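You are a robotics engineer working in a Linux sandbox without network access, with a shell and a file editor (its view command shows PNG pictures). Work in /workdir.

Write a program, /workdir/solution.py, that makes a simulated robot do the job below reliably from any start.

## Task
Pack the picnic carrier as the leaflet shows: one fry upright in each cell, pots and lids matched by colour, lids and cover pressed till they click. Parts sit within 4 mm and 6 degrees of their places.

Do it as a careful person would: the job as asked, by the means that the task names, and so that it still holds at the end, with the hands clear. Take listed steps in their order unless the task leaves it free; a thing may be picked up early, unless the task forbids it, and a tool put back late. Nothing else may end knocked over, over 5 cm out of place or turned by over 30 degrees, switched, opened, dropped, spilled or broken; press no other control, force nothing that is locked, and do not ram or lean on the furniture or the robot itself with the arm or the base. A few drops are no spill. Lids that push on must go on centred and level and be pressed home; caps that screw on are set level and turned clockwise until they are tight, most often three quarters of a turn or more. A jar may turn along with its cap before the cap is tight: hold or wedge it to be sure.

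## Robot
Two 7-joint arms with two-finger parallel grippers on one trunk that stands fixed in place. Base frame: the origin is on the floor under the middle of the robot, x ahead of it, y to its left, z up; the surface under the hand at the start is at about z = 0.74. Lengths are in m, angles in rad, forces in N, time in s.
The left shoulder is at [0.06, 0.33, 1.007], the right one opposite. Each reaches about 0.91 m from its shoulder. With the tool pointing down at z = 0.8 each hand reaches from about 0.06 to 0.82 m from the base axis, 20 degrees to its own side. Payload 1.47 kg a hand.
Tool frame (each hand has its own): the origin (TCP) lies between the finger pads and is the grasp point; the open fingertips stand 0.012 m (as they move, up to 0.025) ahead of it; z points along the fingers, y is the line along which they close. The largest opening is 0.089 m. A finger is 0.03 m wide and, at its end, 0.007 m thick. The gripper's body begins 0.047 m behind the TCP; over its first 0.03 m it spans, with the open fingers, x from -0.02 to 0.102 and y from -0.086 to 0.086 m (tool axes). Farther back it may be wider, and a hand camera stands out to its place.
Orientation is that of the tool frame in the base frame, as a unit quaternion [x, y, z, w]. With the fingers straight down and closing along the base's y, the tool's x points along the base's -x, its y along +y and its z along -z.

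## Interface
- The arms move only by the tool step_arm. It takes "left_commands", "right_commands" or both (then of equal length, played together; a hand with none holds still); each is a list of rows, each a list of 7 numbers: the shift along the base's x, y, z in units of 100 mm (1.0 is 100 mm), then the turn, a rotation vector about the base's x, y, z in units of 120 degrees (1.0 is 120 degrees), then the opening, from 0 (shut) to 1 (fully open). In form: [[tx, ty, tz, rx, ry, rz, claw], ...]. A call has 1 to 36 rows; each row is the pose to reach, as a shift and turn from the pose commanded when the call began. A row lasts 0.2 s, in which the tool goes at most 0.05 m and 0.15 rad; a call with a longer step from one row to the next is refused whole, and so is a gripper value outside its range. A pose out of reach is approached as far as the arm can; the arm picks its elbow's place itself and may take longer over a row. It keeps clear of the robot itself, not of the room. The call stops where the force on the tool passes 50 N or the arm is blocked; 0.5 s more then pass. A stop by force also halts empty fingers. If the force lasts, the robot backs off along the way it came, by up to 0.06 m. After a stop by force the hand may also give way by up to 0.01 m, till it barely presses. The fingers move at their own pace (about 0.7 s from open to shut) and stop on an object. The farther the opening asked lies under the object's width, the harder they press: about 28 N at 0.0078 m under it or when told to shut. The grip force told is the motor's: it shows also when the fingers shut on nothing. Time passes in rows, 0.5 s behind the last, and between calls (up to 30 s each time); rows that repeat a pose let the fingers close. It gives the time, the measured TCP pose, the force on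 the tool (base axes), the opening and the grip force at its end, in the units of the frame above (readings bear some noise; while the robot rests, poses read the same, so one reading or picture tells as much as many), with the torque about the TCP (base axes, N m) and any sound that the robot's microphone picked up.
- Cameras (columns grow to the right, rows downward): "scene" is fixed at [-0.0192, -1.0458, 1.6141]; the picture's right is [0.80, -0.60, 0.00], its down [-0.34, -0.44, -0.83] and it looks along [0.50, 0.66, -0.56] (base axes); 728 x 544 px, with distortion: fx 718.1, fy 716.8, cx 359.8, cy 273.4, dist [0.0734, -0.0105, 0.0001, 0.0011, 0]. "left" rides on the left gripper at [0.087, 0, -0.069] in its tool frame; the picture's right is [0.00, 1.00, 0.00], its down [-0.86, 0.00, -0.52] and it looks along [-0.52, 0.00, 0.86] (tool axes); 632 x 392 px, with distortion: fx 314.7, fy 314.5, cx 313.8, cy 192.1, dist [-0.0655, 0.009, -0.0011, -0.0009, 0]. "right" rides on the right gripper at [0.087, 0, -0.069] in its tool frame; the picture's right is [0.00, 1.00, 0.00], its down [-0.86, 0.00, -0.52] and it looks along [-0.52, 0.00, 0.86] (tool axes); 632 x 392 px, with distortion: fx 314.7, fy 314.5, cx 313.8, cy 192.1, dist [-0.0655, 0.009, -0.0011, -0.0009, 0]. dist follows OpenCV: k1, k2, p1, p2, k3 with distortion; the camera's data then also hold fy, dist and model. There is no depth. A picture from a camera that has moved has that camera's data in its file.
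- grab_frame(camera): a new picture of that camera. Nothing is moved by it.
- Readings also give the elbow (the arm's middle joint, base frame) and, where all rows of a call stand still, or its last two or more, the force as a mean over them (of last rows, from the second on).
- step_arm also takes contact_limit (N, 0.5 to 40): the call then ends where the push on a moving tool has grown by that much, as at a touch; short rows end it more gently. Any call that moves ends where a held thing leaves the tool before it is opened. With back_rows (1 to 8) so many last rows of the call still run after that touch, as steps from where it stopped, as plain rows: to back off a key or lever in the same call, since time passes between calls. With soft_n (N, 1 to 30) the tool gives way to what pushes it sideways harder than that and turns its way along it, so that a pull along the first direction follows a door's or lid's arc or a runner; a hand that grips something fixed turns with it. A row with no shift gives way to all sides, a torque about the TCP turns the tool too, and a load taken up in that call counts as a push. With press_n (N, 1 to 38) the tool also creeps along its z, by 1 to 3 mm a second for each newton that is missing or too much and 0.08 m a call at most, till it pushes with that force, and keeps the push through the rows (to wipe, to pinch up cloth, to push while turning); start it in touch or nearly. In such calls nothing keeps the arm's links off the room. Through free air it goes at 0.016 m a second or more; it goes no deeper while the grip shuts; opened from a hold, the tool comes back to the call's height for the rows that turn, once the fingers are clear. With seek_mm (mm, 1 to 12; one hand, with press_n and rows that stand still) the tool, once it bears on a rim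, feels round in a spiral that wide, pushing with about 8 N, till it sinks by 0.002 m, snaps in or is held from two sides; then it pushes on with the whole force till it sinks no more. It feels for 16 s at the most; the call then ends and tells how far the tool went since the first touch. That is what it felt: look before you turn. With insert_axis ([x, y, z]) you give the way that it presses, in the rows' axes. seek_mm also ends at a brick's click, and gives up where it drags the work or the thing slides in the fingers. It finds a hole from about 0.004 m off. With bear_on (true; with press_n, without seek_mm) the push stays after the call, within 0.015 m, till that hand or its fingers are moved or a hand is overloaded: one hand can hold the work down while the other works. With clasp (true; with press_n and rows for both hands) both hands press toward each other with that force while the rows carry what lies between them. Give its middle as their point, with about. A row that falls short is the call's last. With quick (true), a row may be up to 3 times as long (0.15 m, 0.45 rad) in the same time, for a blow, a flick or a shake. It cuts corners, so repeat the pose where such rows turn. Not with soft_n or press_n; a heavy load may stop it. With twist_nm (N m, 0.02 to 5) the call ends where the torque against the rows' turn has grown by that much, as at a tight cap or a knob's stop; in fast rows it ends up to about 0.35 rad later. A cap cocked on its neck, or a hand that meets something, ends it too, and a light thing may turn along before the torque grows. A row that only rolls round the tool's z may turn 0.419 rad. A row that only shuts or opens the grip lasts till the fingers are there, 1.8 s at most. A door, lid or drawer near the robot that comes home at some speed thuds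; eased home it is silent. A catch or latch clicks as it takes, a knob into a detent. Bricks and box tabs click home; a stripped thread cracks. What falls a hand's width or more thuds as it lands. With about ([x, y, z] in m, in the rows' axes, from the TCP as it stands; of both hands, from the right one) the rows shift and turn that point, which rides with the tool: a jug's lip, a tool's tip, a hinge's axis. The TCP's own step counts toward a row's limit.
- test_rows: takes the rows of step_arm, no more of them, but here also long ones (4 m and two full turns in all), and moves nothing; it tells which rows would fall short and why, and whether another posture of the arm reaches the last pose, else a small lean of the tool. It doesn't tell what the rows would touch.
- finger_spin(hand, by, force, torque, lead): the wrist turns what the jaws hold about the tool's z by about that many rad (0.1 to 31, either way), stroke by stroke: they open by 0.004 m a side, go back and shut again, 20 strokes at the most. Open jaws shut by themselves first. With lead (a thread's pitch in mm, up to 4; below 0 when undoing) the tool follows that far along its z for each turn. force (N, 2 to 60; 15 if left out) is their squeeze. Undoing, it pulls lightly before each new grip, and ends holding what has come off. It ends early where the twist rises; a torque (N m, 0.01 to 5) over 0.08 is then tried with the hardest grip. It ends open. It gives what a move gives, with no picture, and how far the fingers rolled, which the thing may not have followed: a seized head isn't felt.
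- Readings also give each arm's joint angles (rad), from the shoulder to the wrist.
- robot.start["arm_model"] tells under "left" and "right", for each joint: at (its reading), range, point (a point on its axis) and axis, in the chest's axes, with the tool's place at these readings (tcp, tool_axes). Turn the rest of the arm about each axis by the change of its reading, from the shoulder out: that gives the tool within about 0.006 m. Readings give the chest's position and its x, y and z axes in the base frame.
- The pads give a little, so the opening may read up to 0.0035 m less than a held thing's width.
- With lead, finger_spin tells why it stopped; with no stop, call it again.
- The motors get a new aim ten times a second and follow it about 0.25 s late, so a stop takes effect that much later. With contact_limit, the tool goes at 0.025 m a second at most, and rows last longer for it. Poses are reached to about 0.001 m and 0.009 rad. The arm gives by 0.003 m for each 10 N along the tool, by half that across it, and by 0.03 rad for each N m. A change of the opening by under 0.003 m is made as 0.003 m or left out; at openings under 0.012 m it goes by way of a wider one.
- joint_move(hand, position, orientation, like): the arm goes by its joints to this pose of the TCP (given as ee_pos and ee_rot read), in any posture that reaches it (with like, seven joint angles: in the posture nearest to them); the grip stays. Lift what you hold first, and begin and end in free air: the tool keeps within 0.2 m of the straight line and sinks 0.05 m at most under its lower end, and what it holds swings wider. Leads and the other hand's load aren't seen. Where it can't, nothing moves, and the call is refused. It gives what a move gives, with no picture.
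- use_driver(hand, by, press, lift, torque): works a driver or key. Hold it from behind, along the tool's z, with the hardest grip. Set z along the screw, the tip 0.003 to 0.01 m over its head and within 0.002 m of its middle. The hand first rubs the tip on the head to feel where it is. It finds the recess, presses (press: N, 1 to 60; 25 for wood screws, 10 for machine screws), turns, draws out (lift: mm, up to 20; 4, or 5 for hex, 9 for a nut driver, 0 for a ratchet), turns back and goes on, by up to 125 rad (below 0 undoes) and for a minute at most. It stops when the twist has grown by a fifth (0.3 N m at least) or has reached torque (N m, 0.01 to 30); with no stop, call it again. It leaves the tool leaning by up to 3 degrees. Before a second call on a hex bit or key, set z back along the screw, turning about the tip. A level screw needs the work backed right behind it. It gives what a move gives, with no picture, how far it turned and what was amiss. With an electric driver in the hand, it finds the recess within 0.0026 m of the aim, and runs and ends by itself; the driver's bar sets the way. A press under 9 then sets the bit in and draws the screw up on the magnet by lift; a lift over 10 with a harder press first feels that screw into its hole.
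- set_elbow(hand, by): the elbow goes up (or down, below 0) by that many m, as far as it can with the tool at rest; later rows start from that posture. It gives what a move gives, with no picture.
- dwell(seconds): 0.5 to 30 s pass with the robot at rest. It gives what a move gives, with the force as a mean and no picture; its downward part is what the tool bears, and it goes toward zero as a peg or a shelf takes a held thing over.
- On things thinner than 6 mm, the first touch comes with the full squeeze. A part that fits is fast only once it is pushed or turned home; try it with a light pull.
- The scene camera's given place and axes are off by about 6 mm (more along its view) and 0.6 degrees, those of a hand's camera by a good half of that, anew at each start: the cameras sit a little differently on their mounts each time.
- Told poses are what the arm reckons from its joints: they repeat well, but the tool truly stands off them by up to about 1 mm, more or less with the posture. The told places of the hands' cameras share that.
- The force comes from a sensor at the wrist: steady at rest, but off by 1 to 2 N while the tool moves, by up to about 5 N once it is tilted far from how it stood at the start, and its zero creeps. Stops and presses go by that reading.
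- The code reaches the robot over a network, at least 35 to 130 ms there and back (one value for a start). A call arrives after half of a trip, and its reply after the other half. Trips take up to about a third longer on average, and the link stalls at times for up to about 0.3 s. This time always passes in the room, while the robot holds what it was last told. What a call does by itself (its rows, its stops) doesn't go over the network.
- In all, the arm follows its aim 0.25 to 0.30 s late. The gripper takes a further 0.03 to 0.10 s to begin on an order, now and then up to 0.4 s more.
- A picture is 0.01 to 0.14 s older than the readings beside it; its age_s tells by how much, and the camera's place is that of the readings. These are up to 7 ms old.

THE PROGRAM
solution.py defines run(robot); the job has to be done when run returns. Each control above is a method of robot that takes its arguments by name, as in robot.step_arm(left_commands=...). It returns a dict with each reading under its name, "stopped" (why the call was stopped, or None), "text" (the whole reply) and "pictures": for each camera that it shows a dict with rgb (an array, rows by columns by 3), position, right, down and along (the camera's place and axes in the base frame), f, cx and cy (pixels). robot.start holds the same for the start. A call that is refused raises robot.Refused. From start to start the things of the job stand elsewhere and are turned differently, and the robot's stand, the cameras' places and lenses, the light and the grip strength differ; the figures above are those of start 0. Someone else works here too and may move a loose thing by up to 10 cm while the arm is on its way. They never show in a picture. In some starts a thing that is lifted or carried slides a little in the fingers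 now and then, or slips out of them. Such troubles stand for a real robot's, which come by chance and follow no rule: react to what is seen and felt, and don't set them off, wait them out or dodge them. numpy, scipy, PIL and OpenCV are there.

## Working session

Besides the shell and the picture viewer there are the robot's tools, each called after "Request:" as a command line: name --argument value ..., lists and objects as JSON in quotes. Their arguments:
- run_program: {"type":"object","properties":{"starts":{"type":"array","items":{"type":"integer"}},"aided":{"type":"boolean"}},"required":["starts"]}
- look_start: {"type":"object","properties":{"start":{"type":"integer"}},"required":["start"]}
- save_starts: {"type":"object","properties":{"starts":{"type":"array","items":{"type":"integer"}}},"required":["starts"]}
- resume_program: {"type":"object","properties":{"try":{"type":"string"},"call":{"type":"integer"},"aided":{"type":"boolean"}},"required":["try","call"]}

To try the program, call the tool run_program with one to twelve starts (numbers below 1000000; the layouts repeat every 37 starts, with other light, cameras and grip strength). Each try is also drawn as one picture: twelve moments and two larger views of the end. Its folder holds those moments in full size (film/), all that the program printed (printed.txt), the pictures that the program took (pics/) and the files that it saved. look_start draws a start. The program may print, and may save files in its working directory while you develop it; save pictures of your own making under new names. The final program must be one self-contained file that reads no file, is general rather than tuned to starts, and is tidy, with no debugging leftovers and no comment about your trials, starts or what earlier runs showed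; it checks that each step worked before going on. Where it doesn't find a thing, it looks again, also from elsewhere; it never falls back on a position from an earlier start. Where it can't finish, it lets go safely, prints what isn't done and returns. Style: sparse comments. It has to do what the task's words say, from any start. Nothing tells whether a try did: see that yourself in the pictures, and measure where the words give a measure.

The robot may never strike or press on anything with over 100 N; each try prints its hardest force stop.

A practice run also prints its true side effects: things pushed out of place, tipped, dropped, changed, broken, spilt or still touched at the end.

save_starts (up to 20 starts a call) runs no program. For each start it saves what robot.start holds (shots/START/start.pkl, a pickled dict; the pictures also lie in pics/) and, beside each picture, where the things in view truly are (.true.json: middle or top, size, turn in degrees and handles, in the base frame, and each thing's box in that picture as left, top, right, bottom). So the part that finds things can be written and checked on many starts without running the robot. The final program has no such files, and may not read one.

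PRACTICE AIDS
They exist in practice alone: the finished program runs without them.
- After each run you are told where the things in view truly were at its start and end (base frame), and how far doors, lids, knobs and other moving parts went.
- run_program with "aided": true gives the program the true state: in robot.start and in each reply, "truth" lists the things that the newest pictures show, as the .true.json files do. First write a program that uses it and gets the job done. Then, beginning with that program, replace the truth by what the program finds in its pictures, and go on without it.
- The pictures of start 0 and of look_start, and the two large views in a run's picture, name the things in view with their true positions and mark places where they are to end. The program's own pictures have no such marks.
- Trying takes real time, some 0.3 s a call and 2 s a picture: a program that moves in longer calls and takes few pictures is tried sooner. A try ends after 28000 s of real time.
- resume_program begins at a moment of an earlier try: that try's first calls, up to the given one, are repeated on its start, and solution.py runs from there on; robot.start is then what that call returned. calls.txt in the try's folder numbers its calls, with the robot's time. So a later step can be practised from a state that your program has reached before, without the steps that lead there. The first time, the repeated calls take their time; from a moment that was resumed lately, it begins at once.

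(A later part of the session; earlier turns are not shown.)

```bash
cd /workdir && cat src/50_scene.py
```

```text
# ---------------------------------------------------------------- the things on the table

WORKSPACE = 300, 1020, -650, 650
FOUND = 0.45
LEANS = [pose(pitch=tilt) @ pose(yaw=yaw) for tilt in (13, 26, 39) for yaw in (0, 45, 90, 135)]


class Thing:
    """A thing whose pose is kept relative to what carries it; seats are its places in its home's frame."""

    def __init__(self, name, shape, home=None, seats=(), entry=26, drops=(0,)):
        self.name, self.shape, self.home, self.seats, self.entry, self.drops = name, shape, home, seats, entry, drops
        self.carrier = self.local = self.seat = self.last = self.glimpse = None
        self.askew = False

    @property
    def T(self):
        if self.carrier is None:
            return self.local
        return None if (T := self.carrier.T) is None else T @ self.local

    @property
    def centre(self):
        return apply(self.T, self.shape.centre)

    def put(self, T, carrier=None, seat=None, askew=False):
        self.local = T if carrier is None else inv(carrier.T) @ T
        self.carrier, self.seat, self.askew = carrier, seat, askew

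    def lose(self):
        self.last = self.last if self.T is None else self.centre
        self.put(None)

    def astray(self, shift=2.6, turn=5):
        """Whether a fry stands too far from the middle of its cell, or too much turned."""
        off = inv(self.seats[self.seat]) @ self.local
        return norm(off[:2, 3]) > shift or abs((heading(off) + 45) % 90 - 45) > turn

    def rides(self, other):
        return self is other or isinstance(self.carrier, Thing) and self.carrier.rides(other)


def around(point, reach):
    return point[0] - reach, point[0] + reach, point[1] - reach, point[1] + reach


class Scene:
    """Where everything is, as far as the pictures tell."""

    def __init__(self):
        self.base, self.leaflet = Thing("base", BASE), Thing("leaflet", LEAFLET)
        self.tray, self.rack = Thing("tray", TRAY), Thing("rack", RACK)
        self.pots = [Thing(f"{c} pot", POTS[c], self.base, [pose(x, 37, 6)]) for c, x in RINGS.items()]
        self.lids = [Thing(f"{c} lid", LIDS[c], pot, [pose(z=34)], 14, [3]) for c, pot in zip(RINGS, self.pots)]
        self.shaker = Thing("shaker", SHAKER, self.base, [pose(53.5, -40.5, 6)])
        self.ice = Thing("ice pack", ICE, self.base, [pose(53.5, -3.5, 6)])
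        self.holder = Thing("holder", HOLDER, self.base, [pose(-30, -27.5, 6)])
        self.long = Thing("long divider", LONG, self.holder, [pose(z=4)], 52)
        grooves = [pose(x, 0, 4, 90) for x in (-16.5, 16.5)]
        self.shorts = [Thing("short divider", SHORT, self.holder, grooves, 56, [10, 14, 18]) for _ in grooves]
        cells = [pose(x, y, 4) for x in (0, -33, 33) for y in (-16.5, 16.5)]
        self.fries = [Thing("fry", FRY, self.holder, cells, 57, [0, 4, 8]) for _ in cells]
        self.cover = Thing("cover", COVER, self.base, [pose(z=16)], 19, [2])
        self.parts = [*self.pots, *self.lids, self.shaker, self.ice, self.holder, self.long, *self.shorts,
                      *self.fries, self.cover]
        self.things = [self.base, self.leaflet, self.tray, self.rack, *self.parts]
        self.floor = TABLE
        self.bare = self.clutter = np.zeros(CELLS, bool)

    def others(self, thing=None):
        """Shapes and poses of everything but a thing and what it carries."""
        return [(t.shape, t.T) for t in self.things if t.T is not None and not t.rides(thing)]

    def model(self, thing):
        """A thing's shape with what sits firmly in it, and the loose things that it carries."""
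        riders = [t for t in self.parts if t is not thing and t.T is not None and t.rides(thing)]
        firm = [t for t in riders if t.shape not in (FRY, *DIVIDERS)]
        shape = thing.shape.joined([(t.shape, inv(thing.T) @ t.T) for t in firm]) if firm else thing.shape
        return shape, [(t.shape, t.T) for t in riders if t not in firm]

    def relief(self, without=None):
        return Relief(self.others(without), np.float32(self.floor) + np.float32(100) * self.clutter)

    def find(self, thing, views, area, rests=None, floor=0.0, loose=False, beat=0.0):
        """Search an area for a thing; returns how well it was seen, or 0 if no better than beat."""
        shape, others = self.model(thing)[0], self.others(thing)
        if loose and shape in DIVIDERS:
            guesses = scatter(shape, views, others, area, self.relief(thing).maps[0] + 500 * ~self.bare)
        else:
            stances = [shape.resting(rest, self.floor + floor) for rest in rests or shape.rests[:1]]
            guesses = hunches(shape, views, others, area, stances, self.bare)
        T, q = search(shape, views, others, guesses, loose)
        if area is WORKSPACE and q > 0:
            thing.glimpse = apply(T, shape.centre)
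        if q < max(beat, 0.52 if thing is self.base else 0.36 if thing is self.cover else FOUND):
            return 0.0
        level = shape.resting(shape.levelled(T), self.floor)
        askew = loose and apart(shape, T, level) > 2.5
        thing.put(level if loose and not askew else T, askew=askew)
        return q

    def relocate(self, thing, views, area):
        """Search for a thing that may have fallen, onto the table, onto something else or into its place."""
        q = self.find(thing, views, area, thing.shape.rests)
        stances = thing.shape.rests + LEANS * (thing.shape in (HOLDER, COVER))
        for floor in [0] if thing.shape in DIVIDERS else (8, 22, 38, 54, 75) if q < 0.7 else ():
            q = self.find(thing, views, around(thing.last, 130), stances, floor, True, q + 0.05) or q
        if q:
            self.turn_over(thing, views)
        places = [(spot.pose, thing.home, spot.seat) for spot in self.goals(thing, [0])]
        places += [(spot.pose, self.rack, None) for spot in self.slots(thing)]
        # The rim of the base looks like that of a seated cover.
        shape = HANDLE if thing is self.cover else thing.shape
        for place, carrier, seat in places:
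            spread = freedom((3, 3, 4), (5, 5, 5 if shape.spin else 0))
            T, better = fit(shape, place, best_views(shape, place, views), self.others(thing), spread)
            if better > max(q, FOUND):
                q = better
                thing.put(T, carrier, seat if apart(shape, T, place) < 7 else None)
        return q

    def turn_over(self, thing, views):
        """Settle which way up a lid is: its closed side shows no edges within the rim."""
        def marks(T):
            return sum((t.support() - 0.1).sum() for t in traces(LID_FACE, T, facing, self.others(thing), 0))

        if thing in self.lids:
            eyes = [apply(inv(thing.T), view.T[:3, 3]) for view in views]
            facing = [view for view, eye in zip(views, eyes) if abs(eye[2]) > 0.4 * norm(eye)]
            thing.put(min(thing.T, thing.T @ pose(z=12, roll=180), key=marks), askew=thing.askew)

    def find_all(self, views):
        """Look for everything that has no pose yet; returns what is still missing."""
        for thing in (self.leaflet, self.cover, self.tray, self.holder, self.rack, self.ice, self.shaker,
                      *self.pots, *self.lids):
            if thing.T is None:
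                self.find(thing, views, WORKSPACE)
        for fry in self.fries if self.tray.T is not None else ():
            if fry.T is None and self.find(fry, views, around(self.tray.centre, 115), floor=12.5):
                fry.put(fry.T, self.tray)
        if self.long.T is None and self.rack.T is not None:
            def support(T):
                at = T @ pose(0, 40, 6)
                return fit(LONG, at, best_views(LONG, at, views), self.others(), freedom((0.3, 2, 1), (0, 0, 1), at))[1]

            self.rack.put(max((self.rack.T @ twin for twin in RACK.twins), key=support))
            for divider, y in zip((self.long, *self.shorts), SLOTS):
                divider.put(self.rack.T @ pose(0, y, 6), self.rack)
        return [thing for thing in self.things if thing.T is None]

    def chart(self, views):
        """Map the bare table top, and what stands on it without being part of the job."""
        xs, ys = (CORNER[k] + np.arange(2, CELLS[k], 4) for k in (0, 1))
        grid = np.stack(np.meshgrid(xs, ys, self.floor, indexing="ij"), -1)[:, :, 0]
        plain = np.zeros(grid.shape[:2], bool)
        for view in views:
            uv = view.project(grid)
            plain |= (view.lookup(view.colour("table", 1), uv) > 128) & view.sees(uv)
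        known = widen(Relief(self.others(), np.float32(0)).maps[12][2::4, 2::4], 5) > 0
        deep = np.nonzero(plain[:, abs(ys - self.base.T[1, 3]) < 300].mean(1) > 0.2)[0]
        wide = np.nonzero(plain[deep].mean(0) > 0.2)[0]
        top = np.zeros(plain.shape, np.uint8)
        top[deep[0] + 2:deep[-1], wide[0] + 2:wide[-1] - 2] = 1
        bare = top * cv2.morphologyEx((plain | known).astype(np.uint8), cv2.MORPH_CLOSE, np.ones((3, 3)))
        clutter = cv2.morphologyEx(top - bare, cv2.MORPH_OPEN, np.ones((7, 7)))
        self.bare, self.clutter = (np.kron(m, np.ones((4, 4), np.uint8)) > 0 for m in (bare, clutter))

    def refit(self, thing, views, shift=6.0, turn=4.0, least=0.8 * FOUND):
        """Adjust a thing's pose to the pictures; returns how well they show it there, or 0."""
        (shape, loose), start = self.model(thing), thing.shape.levelled(thing.T)
        if thing.carrier is self.rack:
            start, spread = thing.T, freedom((3, 2, 0.5), (3, 0, 2), self.rack.T)
        elif thing.seat is not None:
            spread = freedom((shift, shift, 0), (0, 0, turn))
        elif thing.askew:
            start, spread = thing.T, freedom(shift, 2 * turn)
        else:
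            spread = freedom((shift, shift, 0.8), (0.3, 0.3, turn))
            if abs(apply(start, shape.corners)[:, 2].min() - self.floor) < 4:
                start = shape.resting(start, self.floor)
        T, q = fit(shape, start, views, self.others(thing) + loose, spread)
        if q < least:
            return 0.0
        thing.put(T, thing.carrier, thing.seat, thing.askew)
        return q

    def stands(self, fry, view):
        """Refit a fry to a picture from straight above; returns whether it shows the fry standing."""
        def refit(end, start):
            return *fit(end, start, [view], others, freedom((6, 6, 0), (0, 0, 14))), end

        def merit(found):
            turn = heading(inv(foot) @ found[0])
            return found[1] - 0.004 * abs((turn + 45) % 90 - 45) - 0.06 * (45 < turn % 180 < 135)

        foot, others, eye = pose(*fry.centre - 38 * UP, heading(fry.T)), self.others(fry), view.T[:3, 3]
        found = sorted((refit(end, foot @ twin) for end in FRY_ENDS for twin in end.twins), key=merit)
        T, q, _ = max((refit(end, T) for T, _, end in found[-4:]), key=merit)
        beside = eye + (apply(T, circle(15.5, 75)) - eye) * 1.14
        spill = view.lookup(view.colour("gold", 1), view.project(beside)) * view.visible(beside, others)
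        if q < 0.5 or spill.mean() > 0.22 * 255:
            return False
        fry.put(T, fry.carrier, fry.seat)
        return True

    def shown(self, thing, views):
        """The largest share of a thing's outline that one of the pictures should show."""
        points = apply(thing.T, thing.shape.corners[thing.shape.corners[:, 2] > 2])
        return max(view.visible(points, self.others(thing)).mean() for view in views)

    def follow(self, thing, views):
        """Refit a thing, or find where on the table it has been slid to; returns how well it was seen, or 0."""
        q = self.refit(thing, views)
        if q > 0.52 or thing.askew or apply(thing.T, thing.shape.corners)[:, 2].min() > self.floor + 4:
            return q
        return self.find(thing, views, around(thing.centre, 125), [thing.shape.levelled(thing.T)], beat=q + 0.1) or q

    def update(self, views, point, reach=230):
        """Bring the things that stand on the table near a point up to date."""
        for thing in self.things:
            if thing.carrier is None and thing.T is not None and thing is not self.leaflet:
                if norm(thing.centre[:2] - point[:2]) < reach and self.shown(thing, views) > 0.7:
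                    self.follow(thing, views)

    def starts(self, thing):
        """Where a thing can be gripped; a divider in its rack gives way by tilting, a fallen fry by rolling."""
        T, spots = thing.T, [Spot(thing.T)]
        if thing.shape is FRY and thing.seat is not None:
            return [Spot(T @ pose(yaw=yaw), 5 * (yaw % 180 == 0)) for yaw in range(0, 360, 90)]
        if thing.carrier is self.rack and T[2, 2] > 0.9:
            spots = [Spot(T @ pose(z=44, roll=tilt) @ pose(z=-44), 3 * (tilt != 0) + (tilt / 5) ** 2)
                     for tilt in range(-24, 25, 4)]
        if thing.shape is FRY and thing.askew:
            spots.append(Spot(T @ pose(yaw=-np.degrees(np.arctan2(T[2, 0], T[2, 1])))))
        return variants(thing.shape, spots)

    def goals(self, thing, drops=None):
        """Where a thing may be let go in its home; the inner cells are best filled first."""
        taken = [other.seat for other in self.parts if other is not thing and other.seats is thing.seats]
        return [Spot(thing.home.T @ seat @ pose(z=drop), 0.08 * (drop - thing.drops[0]) + 0.8 * (k > 1), k, drop)
                for k, seat in enumerate(thing.seats) if k not in taken for drop in drops or thing.drops]

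    def slots(self, thing):
        """The places in the rack that are free for a thing."""
        free = [y for y in SLOTS if thing.shape in DIVIDERS and self.rack.T is not None
                and not intrudes(LONG, self.rack.T @ pose(0, y, 6), self.others(thing))]
        return [Spot(self.rack.T @ thing.shape.set_at(pose(pitch=pitch), 0, y, 6), 10 + abs(pitch) / 45)
                for y in free for pitch in (0, 90, -90, 180)]

    def parking(self, thing):
        """Where a thing can be put down on the table and gripped anew."""
        free = self.bare & (self.relief(thing).maps[0] < self.floor + 1)
        room = cv2.distanceTransform(free.astype(np.uint8), cv2.DIST_L2, 5)[::10, ::10] - thing.shape.radius
        xs, ys = np.meshgrid(*(CORNER[k] + np.arange(0, CELLS[k], 10) for k in (0, 1)), indexing="ij")
        spots = []
        for x, y in (thing.T[:2, 3], (500, 0)):
            merit = np.minimum(room, 70) - 0.15 * np.hypot(xs - x, ys - y) - 1e3 * (room < 14)
            i = np.unravel_index(merit.argmax(), merit.shape)
            for rest in thing.shape.rests if merit[i] > -500 else ():
                for yaw in range(0, 360, 45) if thing.shape.spin or abs(rest[2, 2]) < 0.5 else [0]:
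                    spots.append(Spot(thing.shape.set_at(pose(yaw=yaw) @ rest, xs[i], ys[i], self.floor)))
        return spots
```

```bash
cd /workdir && sed -n 1,290p src/60_job.py
```

```text
# ---------------------------------------------------------------- the job

def cloud_of(arm):
    """Points on the hand and on what it holds, in the tool frame."""
    cloud = [*hand(round(arm.width), 2), hand(round(arm.width if arm.load else arm.wish), 2)[0]]
    if arm.load:
        low, high = arm.load.shape.centre - arm.load.shape.half, arm.load.shape.centre + arm.load.shape.half
        box = [(low[0], high[0], low[1], high[1], z) for z in (low[2], high[2])]
        cloud.append(apply(arm.load.local, skin(box, 9)))
    return np.vstack(cloud)


def over(T, other):
    """T at the height of another pose."""
    return shifted(T, z=other[2, 3] - T[2, 3])


class Job(Scene):
    def __init__(self, robot):
        super().__init__()
        self.arms = [Arm(robot, "left"), Arm(robot, "right")]
        self.active = None

    # moving

    def use(self, arm):
        if self.active is not arm:
            self.park()
        self.active, self.floor = arm, arm.floor

    def handy(self, point):
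        """Put the arm to use that is best placed to look at a point."""
        arm = min(self.arms, key=lambda a: (not a.load, norm(point - a.shoulder) - 80 * (a is self.active)))
        self.use(arm)
        return arm

    def park(self):
        if arm := self.active:
            with suppress(Trouble):
                self.travel(arm, arm.rest)
            with suppress(Trouble):
                arm.unwind()
            self.active = None

    def retreat(self):
        if arm := self.active:
            with suppress(Trouble):
                self.back_off(arm, min(25, self.floor + 250 - arm.T[2, 3]))
            if arm.twisted:
                self.park()

    @contextmanager
    def attempt(self):
        """After a mishap in the block, tell of it and get clear."""
        try:
            yield
        except Trouble as trouble:
            print(trouble)
            self.retreat()

    def forgive(self):
        for arm in self.arms:
            arm.shunned.clear()

    def clear_of(self, arm, T):
        """The pose T, raised until the hand and its load are clear of everything."""
        relief = self.relief(arm.load)
        for _ in range(2):
            T = arm.within_reach(shifted(T, z=max(relief.rise(T, cloud_of(arm), 12) + 12, 0)), 4)
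        return T

    def rise(self, arm):
        clear = self.clear_of(arm, arm.T)
        if clear[2, 3] > arm.T[2, 3] + 2:
            arm.go(arm.within_reach(shifted(arm.T, z=min(40, clear[2, 3] - arm.T[2, 3])), 2), clear, step=20)

    def travel(self, arm, goal):
        """Rise clear of everything and move over it to a clear pose at or above the goal."""
        self.rise(arm)
        goal, cruise = self.clear_of(arm, goal), self.floor + (20 if arm.load else 115)
        if gap(arm.T, goal) > 3:
            arm.go(*route(arm, goal, self.relief(arm.load), cloud_of(arm), cruise), step=30 if arm.load else 45)

    def descend(self, arm, T, touch, slow=6):
        """Go straight down to T until something is touched; returns how far short of T the tool stopped."""
        height = max(arm.T[2, 3] - T[2, 3], 0)
        if gap(arm.T, over(T, arm.T)) > 3:
            arm.go(arm.within_reach(over(T, arm.T), 1), step=20)
        heights = [height, *np.arange(height, slow, -5), *np.arange(min(slow, height), 0, -2), 0]
        arm.go(*(arm.within_reach(shifted(T, z=h), 1) for h in heights), step=8, touch=touch)
        return arm.T[2, 3] - T[2, 3]

    def back_off(self, arm, height):
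        arm.go(arm.within_reach(shifted(arm.T, z=height), 1), step=12)

    # looking

    def look(self, arm):
        """A picture, without the haze of the clear cover once that lies between the camera and the base."""
        return arm.look(0.35 * (self.cover.carrier is not None))

    def sweep_table(self, shift=0):
        self.park()
        views = []
        for arm in self.arms:
            for x, y in (540, 380), (720, 350), (720, 40), (540, 70):
                T = tool(0, 0, 0, 0, 31)
                point = np.array([x - shift, (y + 2 * shift) * arm.sign, TABLE])
                arm.go(arm.within_reach(shifted(T, *(point - apply(T @ arm.camera, [0, 0, 410])))))
                views.append(arm.look())
            arm.grey = table_grey(views[-4:]) if arm.grey is None else arm.grey
            arm.go(arm.rest)
            arm.unwind()
        return views

    def survey(self):
        for arm in self.arms[::-1]:
            arm.go(shifted(arm.T, z=max(1050 - arm.T[2, 3], 0)), arm.rest)
            arm.unwind()
        views = self.sweep_table()
        if not self.find(self.base, views, WORKSPACE):
            views += self.sweep_table(50)
            if not self.find(self.base, views, WORKSPACE):
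                raise Trouble("the base is not to be seen")
        self.find(self.leaflet, views, WORKSPACE)
        for arm in self.arms:
            self.use(arm)
            close = []
            for bearing, lean, distance, aside in ((110, 0, 250, 70), (20, 20, 300, -120), (0, 10, 300, 120),
                                                   (-80, 0, 230, -60), (-145, 0, 280, 0)):
                self.travel(arm, arm.aiming(self.base.centre, arm.sign * bearing, lean, distance, arm.sign * aside))
                close.append(arm.look())
            T, _ = calibrate(arm, close, self.base.T, [])
            self.base.put(T)
            arm.floor = T[2, 3]
        for view in views:
            view.cache.clear()
        self.floor = np.mean([arm.floor for arm in self.arms])
        self.find(self.leaflet, views, WORKSPACE)
        if self.find_all(views):
            views += self.sweep_table(50)
            for thing in self.find_all(views):
                if thing.T is None and thing.glimpse is not None:
                    self.find_all(self.circle(thing.glimpse))
                thing.last = self.base.centre
        self.chart(views)

    def circle(self, point, distance=280, arm=None):
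        """Pictures of a point from three sides."""
        arm, views = arm or self.handy(point), []
        for bearing in sorted((-100, 0, 100), reverse=bool(arm.bearing(arm.T) > 0)):
            self.travel(arm, arm.aiming(np.r_[point[:2], self.floor + 20], bearing, 0 if bearing else 5, distance))
            if not arm.load and arm.wish < SPAN:
                arm.grip(SPAN)
            views.append(self.look(arm))
        return views

    def recover(self, thing):
        """Find a thing near where it was last, else anywhere, else near where it showed faintly from afar."""
        def found(views, area):
            self.update(views, thing.last)
            return self.relocate(thing, views, area)

        def near(point):
            return point is not None and found(self.circle(point, RANDOM.uniform(250, 290)), around(point, 190))

        self.forgive()
        if not (near(thing.last) or found(self.sweep_table(RANDOM.uniform(0, 50)), WORKSPACE) or near(thing.glimpse)):
            raise Trouble(f"the {thing.name} is not to be seen")

    def check_home(self, home, view):
        """Refit what a thing is to go into."""
        whole = self.base if home.rides(self.base) else home
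        if not self.follow(whole, [view]):
            if not self.follow(whole, self.circle(whole.centre, 330)):
                raise Trouble(f"the {whole.name} is not to be seen")
        elif home is not whole:
            self.refit(home, [view], 1.2, 1.2, 0.7)

    def check_upright(self, fry, arm):
        """Whether a fry is seen standing, from straight above."""
        for bearing in 0, 30, -30:
            centre = fry.centre
            T = tool(0, 0, 0, np.degrees(arm.azimuth(centre)) + bearing, 20)
            self.travel(arm, shifted(T, *centre + 185 * UP - (T @ arm.camera)[:3, 3]))
            view = arm.look()
            if fry.seat is not None:
                self.check_home(fry.home, view)
            if norm(fry.centre - centre) < 10 and self.stands(fry, view):
                return True
        return False

    def check_grip(self, arm, view):
        """Refit the held thing, which may have slid in the fingers; returns whether it is seen there."""
        def refit(*spread):
            return fit(thing.shape, start, [view], self.others(thing), freedom(*spread))

        thing, start = arm.load, arm.T @ arm.grasp
        if thing.shape is FRY:
            axes = np.c_[np.cross(arm.T[:3, 1], start[:3, 2]), arm.T[:3, 1], start[:3, 2]]
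            T, q = refit((0.5, 0.5, 4), (4, 0, 0), axes, apply(start, FRY.centre) - apply(arm.T, (0, 0, 20)))
        else:
            T, q = refit((1.3, 0.6, 1.3), (0.6, 1.5, 0.6), arm.T)
            slid, better = refit((12, 0.6, 12), (0.6, 22, 0.6), arm.T) if q < 0.7 else (T, q)
            if better > max(q + 0.22, 0.45):
                T, q, arm.grasp = slid, better, inv(arm.T) @ slid
        thing.put(T if q > 0.3 else start, arm)
        return q > 0.3 or thing.shape is not FRY

    # handling

    def choose(self, thing):
        """The best way to move a thing: home if it can be, else to where it can be gripped anew."""
        arms = {arm: 0.8 * (arm is not self.active) for arm in self.arms}
        relief, starts, goals = self.relief(thing), self.starts(thing), self.goals(thing)
        racked = thing.carrier is self.rack
        goals += [] if racked else self.slots(thing)
        best = best_plan(arms, thing.shape, starts, goals, relief)
        least = best.cost - 8
        for spot in (self.slots(thing) if racked else self.parking(thing)) if least > 10 else ():
            there = best_plan(arms, thing.shape, starts, [spot], relief)
            if there.cost < least and apart(thing.shape, spot.pose, thing.T) > 15:
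                onward = best_plan(arms, thing.shape, variants(thing.shape, [spot]), goals, relief).cost
                aimless = 100 + angle(spot.pose[:3, 2], goals[0].pose[:3, 2]) + 20 * RANDOM.random()
                if there.cost + min(onward, aimless) < least:
                    best, least = there, there.cost + min(onward, aimless)
        if best.arm is None:
            if thing.seat is None:
                self.drag(thing)
            raise Trouble(f"no grip on the {thing.name}")
        return best

    @staticmethod
    def vantage(thing, T):
        """A pose behind a grip from which the camera sees the thing well."""
        if T[2, 0] < -0.1 or T[2, 0] > 0.6:
            T = tool(*thing.centre, heading(T), 30 * (T[2, 0] > 0))
        return T @ pose(z=apply(inv(T), thing.centre)[2] - 55 - 1.1 * thing.shape.radius)

    def study(self, thing, arm, vantage):
        """Look at a thing from close by; returns whether it was where it was thought to be."""
        views, before = [], thing.T
        standing = thing.shape is FRY and abs(before[2, 2]) > 0.98
        if standing and self.check_upright(thing, arm):
            return True
        if standing or thing.askew:
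            views += self.circle(thing.centre, 200, arm)
        elif thing.carrier is self.rack:
            self.travel(arm, min((vantage @ pose(y=y) for y in (-75, 75)), key=lambda T: -arm.slack(T)))
            views.append(arm.look())
        self.travel(arm, vantage)
        views.append(arm.look())
        self.update(views, arm.T[:3, 3])
        if thing.seat is not None:
            self.check_home(thing.home, views[-1])
        elif not self.follow(thing, views):
            thing.lose()
            raise Trouble(f"the {thing.name} is not where it was")
        elif thing.last is not None:
            self.turn_over(thing, views)
        return apart(thing.shape, before, thing.T) < 12

    def take(self, thing, choose):
        """Look at a thing and grip it by the plan that choose gives."""
        seen = None
        for attempt in range(8):
            plan = choose(thing)
            arm, pick, place = plan.arm, plan.pick.tool, plan.place.tool
            if attempt == 0 and arm.twisted:
                self.park()
            self.use(arm)
            self.rise(arm)
            vantage, lifted, lowering = (arm.within_reach(T, 4) for T in (
                self.vantage(thing, pick), shifted(pick, z=60), shifted(place, z=60)))
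            if not arm.can(vantage, lifted, pick, lifted, lowering, place):
                arm.shunned.append(place if arm.can(vantage, lifted, pick) else pick)
                if arm.twisted:
                    self.park()
                continue
            arm.wish = plan.pick.opening
            if seen is arm:
                break
            seen = arm if self.study(thing, arm, vantage) else None
        else:
            raise Trouble(f"no way to the {thing.name}")
        self.travel(arm, pick)
        if self.descend(arm, pick, 5, 2) > 2:
            arm.shunned.append(pick)
            raise Trouble(f"something is in the way of the {thing.name}")
        if thing.shape in DIVIDERS and plan.width > 10:
```

```bash
cd /workdir && sed -n 291,560p src/60_job.py
```

```text
            # Feel for what it lies on, and leave room for the tips to advance as they close.
            self.descend(arm, shifted(pick, z=-9), 2, 9)
            self.back_off(arm, (tip_depth(arm.width) - tip_depth(plan.width)) * pick[2, 2] - 0.7)
        arm.grip(0)
        if not max(plan.width - 4.5, 0.45 * plan.width) < arm.width < plan.width + 4.5:
            arm.grip(plan.pick.opening)
            arm.shunned.append(pick)
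            if thing.seat is None:
                thing.lose()
            raise Trouble(f"the grip on the {thing.name} missed")
        return plan

    def lift(self, thing):
        """Pick a thing up; returns the spot that it is meant for."""
        plan = self.take(thing, self.choose)
        arm, start = plan.arm, plan.pick.spot.pose if thing.seat is None else thing.T
        leaving = start[:3, 2] if thing.carrier is self.rack and start[2, 2] > 0.9 else UP
        arm.load, arm.hold, arm.origin = thing, plan.width, plan.pick
        arm.grasp = inv(over(plan.pick.tool, arm.T)) @ start
        thing.put(arm.T @ arm.grasp, arm)
        arm.go(arm.within_reach(shifted(arm.T, *16 * leaving), 1), step=8)
        return plan.place.spot

    def placing(self, arm, spots):
        """How to bring the held thing to one of the spots, or just over it, with the grip as it is."""
        grips, relief = Grips(arm.width, inv(arm.load.local)[None], None), self.relief(arm.load)
        for z in 0, 2, 4, 7:
            raised = [spot._replace(pose=shifted(spot.pose, z=z), drop=spot.drop + z) for spot in spots]
            if (stop := Stops(arm, None, grips, raised, relief, NARROW).best(0)).tool is not None:
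                break
        return stop

    def release(self, arm, opening, T, carrier=None, seat=None):
        thing, arm.load = arm.load, None
        thing.put(T, carrier, seat)
        arm.grip(opening)
        if thing is self.cover:
            arm.go(arm.within_reach(arm.T @ pose(z=-35), 1), step=12)

    def set_down(self, arm, spot=None):
        """Put the held thing down: at the given spot, else at a free one, else where it came from."""
        thing = arm.load
        others = (variants(thing.shape, spots) for spots in (self.slots(thing), self.parking(thing)))
        for spots in filter(None, [spot and [spot], *others]):
            if thing.shape in DIVIDERS and abs(spots[0].pose[2, 1]) < 0.5:
                if self.insert(arm, self.rack, spots, 17):
                    return
            elif (stop := self.placing(arm, spots)).tool is not None:
                break
        else:
            stop = arm.origin
        self.travel(arm, stop.tool)
        self.descend(arm, shifted(stop.tool, z=-6), 3, 14)
        self.release(arm, stop.opening, shifted(stop.spot.pose, z=-stop.spot.drop))
        if stop is arm.origin:
            thing.lose()

    def hover(self, arm, home, spots, entry, checked):
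        """Bring the held thing just over one of the spots in a home's frame, by sight; returns the stop, or None."""
        stop = self.placing(arm, carried(home.T, spots))
        for _ in range(6):
            if stop.tool is None:
                break
            chosen = carried(inv(home.T), [stop.spot])
            if gap(arm.T, over(stop.tool, arm.T), 100) > 8:
                self.travel(arm, stop.tool)
            low = shifted(stop.tool, z=entry - stop.spot.drop)
            if arm.T[2, 3] > low[2, 3] + 12 and checked:
                self.descend(arm, low, 5, 0)
            view = self.look(arm)
            if not self.check_grip(arm, view):
                break
            self.check_home(home, view)
            stop, checked = self.placing(arm, carried(home.T, chosen)), True
            if stop.tool is None:
                stop = self.placing(arm, carried(home.T, spots))
            elif gap(arm.T, over(stop.tool, arm.T), 100) < 8 and arm.T[2, 3] < low[2, 3] + 14:
                return stop
        return None

    def insert(self, arm, home, spots, entry):
        """Put the held thing into a home, starting from a height over one of the spots; returns whether it went in."""
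        thing, spots = arm.load, carried(inv(home.T), spots)
        tries = (0, 0), (0, 0), (1.5, 0), (-1.5, 0), (0, 1.5), (0, -1.5), (3.2, 0), (-3.2, 0)
        if home is self.rack:
            tries = [(0, y) for y in (0, 1.2, -1.2, 2.4, -2.4, 3.6, -3.6)]
        for k, (x, y) in enumerate(tries[:1 if thing.shape is FRY else None]):
            if (stop := self.hover(arm, home, spots, entry, k > 0)) is None:
                break
            across, drop = (home.T if home is self.rack else stop.tool)[:2, 1], stop.spot.drop
            target = shifted(stop.tool, *(y * across + x * across[::-1] * (-1, 1)), -3)
            short = self.descend(arm, target, 4) - 3
            if short + drop < np.clip(entry - 15, 7, 30) or short < 2:
                self.release(arm, stop.opening, shifted(stop.spot.pose, z=-drop), home, stop.spot.seat)
                return True
            self.back_off(arm, max(entry - drop - short, 6))
        return False

    def move(self, thing):
        """Carry a thing home, or to where it can be gripped anew; returns whether it is home."""
        spot = None if thing.carrier in self.arms else self.lift(thing)
        self.use(thing.carrier)
        for arm in self.arms:
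            arm.clicks = 0
        if spot and spot.seat is None:
            self.set_down(self.active, spot)
        elif not self.insert(self.active, thing.home, variants(thing.shape, self.goals(thing)), thing.entry):
            self.set_down(self.active)
        return thing.seat is not None

    def touch(self, thing, spots, force):
        """Bear on one of the spots on a thing with shut fingers; returns the arm and its pose just clear of there."""
        relief, stops = self.relief(thing), []
        for arm in self.arms:
            options = Stops(arm, None, POKES, spots, relief, [0])
            stops += [(options.best(g), POKES.costs[g] + 6 * (arm is not self.active), arm)
                      for g in np.argsort(options.bounds + POKES.costs)[:6]]
        stop, _, arm = min(stops, key=lambda s: s[0].cost + s[1])
        if stop.tool is None:
            raise Trouble(f"the {thing.name} cannot be reached")
        self.use(arm)
        self.travel(arm, shifted(stop.tool, z=thing.drops[-1] + 8))
        arm.grip(0)
        self.descend(arm, shifted(stop.tool, z=-6 - force), force, force + 10)
        return arm, stop.tool

    def press(self, thing, force):
        """Press on the middle of a thing's top; returns how far above its seat it stayed, roughly."""
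        arm, clear = self.touch(thing, [Spot(thing.T @ pose(z=2 * thing.shape.half[2]))], force)
        proud = arm.T[2, 3] - clear[2, 3] + 3
        arm.go(arm.within_reach(shifted(clear, z=10), 1), step=10)
        return proud

    def drag(self, thing):
        """Slide a thing that cannot be gripped toward open space, with the fingertips on its top."""
        own = Relief([(thing.shape, thing.T)], np.float32(0)).maps[0]
        points = np.c_[np.argwhere(own) + CORNER, own[own > 0]][::11]
        taken = ~self.bare | (self.relief(thing).maps[0] > apply(thing.T, thing.shape.corners)[:, 2].min() + 4)
        room = cv2.distanceTransform((~taken).astype(np.uint8), cv2.DIST_L2, 5)
        shift = max(slides(points, taken, 130) or 15 * SIDES,
                    key=lambda s: np.minimum(room[cells_of(points + s)], 70).mean() - 0.1 * norm(s) + RANDOM.random())
        spots = [Spot(pose(*p), norm(p - thing.centre) / 8) for p in points[::len(points) // 40 + 1]]
        try:
            arm, _ = self.touch(thing, spots, 3)
            start = shifted(arm.T, z=-2)
            arm.go(start, arm.within_reach(shifted(start, *shift)), step=5, touch=12)
            thing.put(shifted(thing.T, *(arm.T - start)[:3, 3]))
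        finally:
            thing.lose()

    def fasten(self, thing):
        """Press a thing home if it needs that; returns whether it is."""
        if thing.shape is SHORT:
            return any(self.press(thing, force) < 2.5 for force in (6, 14))
        if thing not in (*self.lids, self.cover):
            return True
        for force in 24, 34:
            if self.press(thing, force) < -8 or any(arm.clicks for arm in self.arms):
                break
        return any(arm.clicks for arm in self.arms)

    def inspect(self, thing):
        """Whether pictures show a thing at its seat."""
        arm = self.active or self.handy(thing.centre)
        if thing.shape is FRY:
            return self.check_upright(thing, arm)
        self.travel(arm, self.vantage(thing, arm.T))
        view = self.look(arm)
        self.check_home(thing.home, view)
        if self.refit(thing, [view], 2, 2):
            return True
        views = self.circle(thing.centre, 220)
        return self.follow(self.base, views) and self.refit(thing, views, 2, 2, 0.25)

    def pack(self, thing):
        """Bring a thing home, whatever state it is in; returns whether that worked."""
        self.forgive()
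        for _ in range(12):
            with self.attempt():
                if thing.T is None:
                    self.recover(thing)
                if thing.seat is None and not self.move(thing):
                    continue
                if self.fasten(thing) and self.inspect(thing):
                    return True
                thing.lose()
                raise Trouble(f"the {thing.name} does not sit right")
        return False

    def straighten(self, fry):
        """Set a fry anew while it stands off the middle of its cell; returns whether it is still packed."""
        for _ in range(3):
            if not fry.astray():
                break
            with self.attempt():
                self.move(fry)
            if not self.pack(fry):
                return False
        return True

    def draw_near(self):
        """Slide the carrier by its holder toward the arm that serves the rack, if it is at the end of its reach."""
        def slack(point):
            return arm.slack(tool(*point[:2], self.floor + 140, 0))

        def choose(holder):
            arms = dict.fromkeys(self.arms, 0)
            plan = best_plan(arms, HOLDER, self.starts(holder), [Spot(holder.T)], self.relief(holder))
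            if plan.arm is None:
                raise Trouble("no grip on the holder")
            return plan

        arm = min(self.arms, key=lambda a: norm(self.long.centre - a.shoulder))
        centre = self.holder.centre
        if slack(centre) > 12:
            return
        rim = apply(self.base.T, pieces(outline(91, 72, 0), 6)[:, :3])
        taken = ~self.bare | (self.relief(self.base).maps[12] > self.floor + 1)
        if shifts := [s for s in slides(rim, taken, 260) if slack(centre + s) > slack(centre) + 5]:
            shift = max(shifts, key=lambda s: min(slack(centre + s), 45) - 0.1 * norm(s))
            arm = self.take(self.holder, choose).arm
            start = arm.T
            try:
                arm.go(shifted(start, *shift), step=5, touch=18)
            finally:
                self.base.put(shifted(self.base.T, *(arm.T - start)[:3, 3]))
                arm.grip(arm.width + 10)
            self.inspect(self.holder)

    def work(self):
        """Pack the parts in the leaflet's order; returns those that are not done."""
        todo = list(self.parts)
        try:
            self.survey()
            while todo:
                if todo[0] is self.long and self.long.T is not None:
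                    with self.attempt():
                        self.draw_near()
                if todo[0].shape is FRY:
                    todo[:-1] = sorted(todo[:-1], key=lambda fry: np.inf if fry.T is None else fry.centre[0])
                if todo[0] is self.cover and not all(self.pack(fry) and self.straighten(fry) for fry in self.fries):
                    break
                if not self.pack(todo[0]) or todo[0].shape is FRY and not self.straighten(todo[0]):
                    break
                todo.pop(0)
        except Exception as trouble:
            print(trouble)
        for arm in self.arms:
            if arm.load:
                self.use(arm)
                with suppress(Trouble):
                    self.set_down(arm)
        self.park()
        return todo or [fry for fry in self.fries if fry.astray(4, 6)]


def run(robot):
    left = Job(robot).work()
    print("not done: " + ", ".join(thing.name for thing in left) if left else "the carrier is packed")
```

```bash
cd /workdir && cat dev/hooks.py; cat dev/build.py; cat dev/sub.py
```

```text
# ================================================================ DEV HOOKS
import time as _time, pickle as _pickle, traceback as _tb, sys as _sys
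np.set_printoptions(suppress=True)
_LOG = open('log.txt', 'w'); _META = []; _N = [0]; _T0 = _time.time(); _TRUTH = [None]; _JOB = [None]; _TROUBLES = []
VERBOSE = True; MAX_TROUBLE = 7; STOP_AFTER = None
class _Abort(BaseException): pass
def _log(*a): _LOG.write('[%d %.0fs] ' % (_N[0], _time.time() - _T0) + ' '.join(map(str, a)) + '\n'); _LOG.flush()
_print = print
def print(t):
    if isinstance(t, Exception) and not isinstance(t, Trouble): _log(_tb.format_exc()); _print(_tb.format_exc()[-500:])
    _log('TROUBLE' if isinstance(t, Trouble) else 'SAY', t); _print(_N[0], str(t)[:70])
    if isinstance(t, Trouble):
        _TROUBLES.append(t)
        if len(_TROUBLES) >= MAX_TROUBLE: raise _Abort()
def _show(T): return 'None' if T is None else '(%.1f %.1f %.1f yaw %.1f tilt %.1f)' % (*T[:3, 3], np.degrees(np.arctan2(T[1, 0], T[0, 0])), min(angle(T[:3, 2], np.array([0, 0, 1.])), 999))
def _name(shape):
    shape = shape.members[0][0]
    return next((k for k, v in globals().items() if v is shape), None) or shape.colour + ('pot' if shape in POTS.values() else 'lid')
def _lean(arm, T): return 'lean %.0f bear %.0f slack %.0f' % (np.copysign(angle(T[:3, 2], np.array([0, 0, -1.])), T[2, 0]), np.degrees(arm.bearing(T)), arm.slack(T))
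class _Robot:
    def __init__(s, r): s.r = r; s.start = r.start; s.Refused = r.Refused
    def __getattr__(s, k):
        def f(**kw):
            _N[0] += 1
            try: out = getattr(s.r, k)(**kw)
            except s.Refused as e: _log('  REFUSED', k, str(e)[:200]); raise
            if out.get('truth'): _TRUTH[0] = out['truth']
            if k == 'test_rows' and 'short' in out['text']: _log('  test:', out['text'][:200])
            if k in ('step_arm', 'joint_move'):
                d = kw.get('hand') or ('left' if 'left_commands' in kw else 'right')
                _log('    step' if k == 'step_arm' else '  joint_move', d[0], len(kw.get(d + '_commands', '')), (np.array(out[d + '_ee_pos']) * 1000).round(1), 'F', out[d + '_wrist_force'], 'w', out[d + '_opening'], 'q', np.round(out[d + '_joint angles'], 1), (out['stopped'] or '')[:90], *[l[:150] for l in out['text'].split('\n') if l.startswith('heard') or 'short' in l])
            return out
        return f
_look = Arm.look
def look(s, haze=0.0):
    v = _look(s, haze)
    v.n = _N[0]
    _META.append(dict(n=v.n, haze=haze, load=s.load and s.load.name, side=s.side, tool=v.tool, opening=v.opening, truth=_TRUTH[0], q=s.joints, things=[(t.name, _name(t.shape), t.T) for t in _JOB[0].things]))
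    return v
Arm.look = look
_FITS = []
def _err(shape, U):
    c = min((np.array(t['centre']) * 1000 - apply(U, shape.centre) for t in _TRUTH[0] or [] if 'centre' in t), key=norm, default=None)
    return -c if c is not None and norm(c) < 15 else None
def _keep(who, shape, T, U, q, views, others, spread):
    _FITS.append(dict(who=who, n=_N[0], shape=_name(shape), members=[(_name(s), t) for s, t in shape.members[1:]], T=T, U=U, q=q, views=[v.n for v in views], others=[(_name(s), t) for s, t in others], spread=spread, err=_err(shape, U), err0=_err(shape, T)))
_fit = fit
def fit(shape, T, views, others, spread):
    U, q = _fit(shape, T, views, others, spread)
    who = _sys._getframe(1).f_code.co_qualname
    if 'stands' in who: _log('    placing end q %.2f' % q) if q > 0.55 else None
    who = 'grip' if 'check_grip' in who else 'refit' if who == 'Scene.refit' else None
    if who:
        R = views[-1].tool[:3, :3].T if who == 'grip' else np.eye(3); e = _err(shape, U)
        _log('   ', who, _name(shape), 'q %.2f' % q, 'd', (R @ (apply(U, shape.centre) - apply(T, shape.centre))).round(1), 'r', (R @ np.degrees(rotvec(U @ inv(T)))).round(1), '' if e is None else 'err ' + str((R @ e).round(1)))
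        _keep(who, shape, T, U, q, views, others, spread)
    return U, q
_search = search
def search(shape, views, others, guesses, *a):
    T, q = _search(shape, views, others, guesses, *a)
    _log('   search', _name(shape), len(views), len(guesses), 'q %.2f' % q, _show(T))
    if T is not None: _keep('search', shape, T, T, q, best_views(shape, T, views), others, None)
    return T, q
def _wrap(cls, name, before=None, after=None):
    f = getattr(cls, name, None)
    if f is None: return
    def g(s, *a, **k):
        if before: _log(before(s, *a, **k))
        t = _time.time()
        out = f(s, *a, **k)
        if after: _log(after(s, out, *a, **k), '%.1fs' % (_time.time() - t))
        return out
    setattr(cls, name, g)
def _plan(p): return '%s cost %.1f w %.0f pick[%.1f %s open %.0f] place[%.1f %s open %.0f seat %s drop %s]' % (p.arm.side, p.cost, p.width, p.pick.cost, _lean(p.arm, p.pick.tool), p.pick.opening, p.place.cost, _lean(p.arm, p.place.tool), p.place.opening, p.place.spot.seat, p.place.spot.drop) + (' PARK ' + _show(p.place.spot.pose) if p.place.spot.seat is None else '')
def _packed(s, o, t):
    if STOP_AFTER and STOP_AFTER in t.name: raise _Abort()
    return 'PACKED %s %s' % (t.name, o)
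_wrap(Job, 'pack', lambda s, t: 'PACK ' + t.name + ' ' + _show(t.T), _packed)
_wrap(Job, 'choose', None, lambda s, o, t: '  plan ' + _plan(o))
_wrap(Job, 'take', None, lambda s, o, *a: '  took w %.1f q %s' % (o.arm.width, o.arm.joints.round(1)))
_wrap(Job, 'placing', None, lambda s, o, a, *r: '   placing ' + ('NONE' if o.tool is None else '%.1f %s seat %s drop %s' % (o.cost, _lean(a, o.tool), o.spot.seat, o.spot.drop)))
_wrap(Job, 'descend', None, lambda s, o, a, *r: '   descend short %.1f' % o)
_wrap(Job, 'insert', None, lambda s, o, *r: '  insert %s' % o)
_wrap(Job, 'press', None, lambda s, o, t, f: '  press %d proud %.1f clicks %s' % (f, o, [a.clicks for a in s.arms]))
def _true(s, t):
    if not _TRUTH[0] or t.T is None or t.seat is None: return ''
    def near(x, key): return min((u for u in _TRUTH[0] if 'centre' in u and key in u['name']), key=lambda u: norm(np.array(u['centre']) * 1000 - x.centre), default=None)
    a, h = near(t, t.name.split()[-1] if t.shape is not FRY else 'zucch'), near(t.home, t.home.name.split()[-1])
    if a is None or h is None: return ''
    d = (np.array(a['centre']) - h['centre']) * 1000; c = t.home.T[:3, :3] @ (apply(t.seats[t.seat], t.shape.centre) - t.home.shape.centre)
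    return 'TRUE off %s yaw %.0f tilt %s' % ((d - c).round(1), (a['yaw'] - h['yaw'] + 45) % 90 - 45 if t.shape.spin else 0, a.get('tilt'))
_wrap(Job, 'inspect', None, lambda s, o, t: '  inspect %s %.2f local %s %s' % (t.name, o, _show(t.local), _true(s, t)))
_wrap(Job, 'straighten', None, lambda s, o, t: 'STRAIGHT %s astray %s' % (o, o and t.astray()))
_wrap(Job, 'recover', lambda s, t: 'RECOVER ' + t.name, lambda s, o, t: 'RECOVERED ' + _show(t.T))
_wrap(Job, 'draw_near', None, lambda s, o: 'DRAWN base ' + _show(s.base.T))
_wrap(Job, 'survey', None, lambda s, o: 'SURVEY floors %s base %s missing %s' % (np.round([a.floor for a in s.arms], 1), _show(s.base.T), [t.name for t in s.things if t.T is None]))
_init = Job.__init__
def init(s, robot): _init(s, robot); _JOB[0] = s
Job.__init__ = init
_run = run
def run(robot):
    try: _run(_Robot(robot))
    except _Abort: _log('ABORT')
    except Exception: _log(_tb.format_exc()); _print(_tb.format_exc()[-500:])
    j = _JOB[0]
    cv2.imwrite('chart.png', (j.bare * 100 + j.clutter * 255 + (j.relief().maps[0] > j.floor + 1) * ~j.clutter * 80).astype(np.uint8)[::-2, ::-2])
    _pickle.dump(dict(meta=_META, fits=_FITS, cameras={a.side: a.camera for a in j.arms}, floors={a.side: a.floor for a in j.arms}, grey={a.side: a.grey for a in j.arms}, bare=np.packbits(j.bare), clutter=np.packbits(j.clutter)), open('dev.pkl', 'wb'))
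    _log('END')
# ---- drop injection (practice only): INJECT = {name part: probability}
INJECT = {}; _RNG = np.random.default_rng(int(abs(_time.time() * 1000)) % 100000); _DONE = {}; ROWS = (6, 30); ONCE = 1
_lift = Job.lift
def lift(s, thing):
    spot = _lift(s, thing); a = thing.carrier; a._left = None
    p = next((v for k, v in INJECT.items() if k in thing.name), 0)
    if _DONE.get(id(thing), 0) < 1:
        _DONE[id(thing)] = 1
        if _RNG.random() < p: a._left = int(_RNG.integers(*ROWS)) - 5
    return spot
Job.lift = lift
_play = Arm.play
def play(s, poses, **o):
    left = getattr(s, '_left', None)
    if s.load and left is not None:
        if o: left = 0; poses = [s.aim] * 3
        if left < len(poses):
            s._left = None; poses = (list(poses) + poses[-1:] * 3)[:left + 3]; c = s.commands(poses)
            for r in list(c.values())[0][left:]: r[6] = min(1.0, (s.width + 9) / SPAN)
            _log('INJECT', s.load.name, 'row', left); r = s.robot.step_arm(**c); thing, s.load = s.load, None; s.read(r); s.load = thing; s.aim = s.T
            return _play(s, [s.aim] * 2)
        s._left -= len(poses)
    return _play(s, poses, **o)
Arm.play = play
def GO_ON(limit=5):
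    global MAX_TROUBLE
    MAX_TROUBLE = 999; pack = Job.pack; pr = globals()['print']
    class Skip(Exception): pass
    def p(s, t):
        n0 = len(_TROUBLES)
        def pr2(x):
            pr(x)
            if len(_TROUBLES) - n0 > limit: raise Skip()
        if t.home.T is None or t.home is not s.base and t.home.seat is None or getattr(t, '_failed', 0): return True
        globals()['print'] = pr2
        try: ok = pack(s, t)
        except Skip: ok = False
        except Exception: _log(_tb.format_exc()); ok = False
        globals()['print'] = pr
        if not ok:
            _log('FAILED', t.name); t._failed = 1; s.retreat()
            for a in s.arms:
                if a.load: a.load.lose(); a.load = None; a.grip(SPAN)
        return True
    Job.pack = p; st = Job.straighten
    Job.straighten = lambda s, f: f.seat is None or st(s, f) or True
    dn = Job.draw_near; Job.draw_near = lambda s: s.holder.seat is not None and dn(s)
_wrap(Job, 'drag', lambda s, t: 'DRAG ' + t.name + ' ' + _show(t.T))
def UNTIL(word):
    pack = Job.pack
    def p(s, t):
        if word in t.name: raise _Abort()
        return pack(s, t)
    Job.pack = p
import glob,sys
src=''.join(open(f).read() for f in sorted(glob.glob('/workdir/src/*.py'))).rstrip()+'\n'
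open('/workdir/tmp/lib.py','w').write(src)
if __name__=='__main__':
    open('/workdir/solution.py','w').write(src+(open('/workdir/dev/hooks.py').read()+''.join('\n'+a.replace('\\n','\n') for a in sys.argv[2:])+'\n' if sys.argv[1:2]==['dev'] else ''))
def sub(p,*pairs):
    p=p if '/' in p else __import__('glob').glob('/workdir/src/'+p+'*')[0]
    s=open(p).read()
    for a,b in zip(pairs[::2],pairs[1::2]):
        assert s.count(a)==1,(p,a,s.count(a))
        s=s.replace(a,b)
    open(p,'w').write(s)
```

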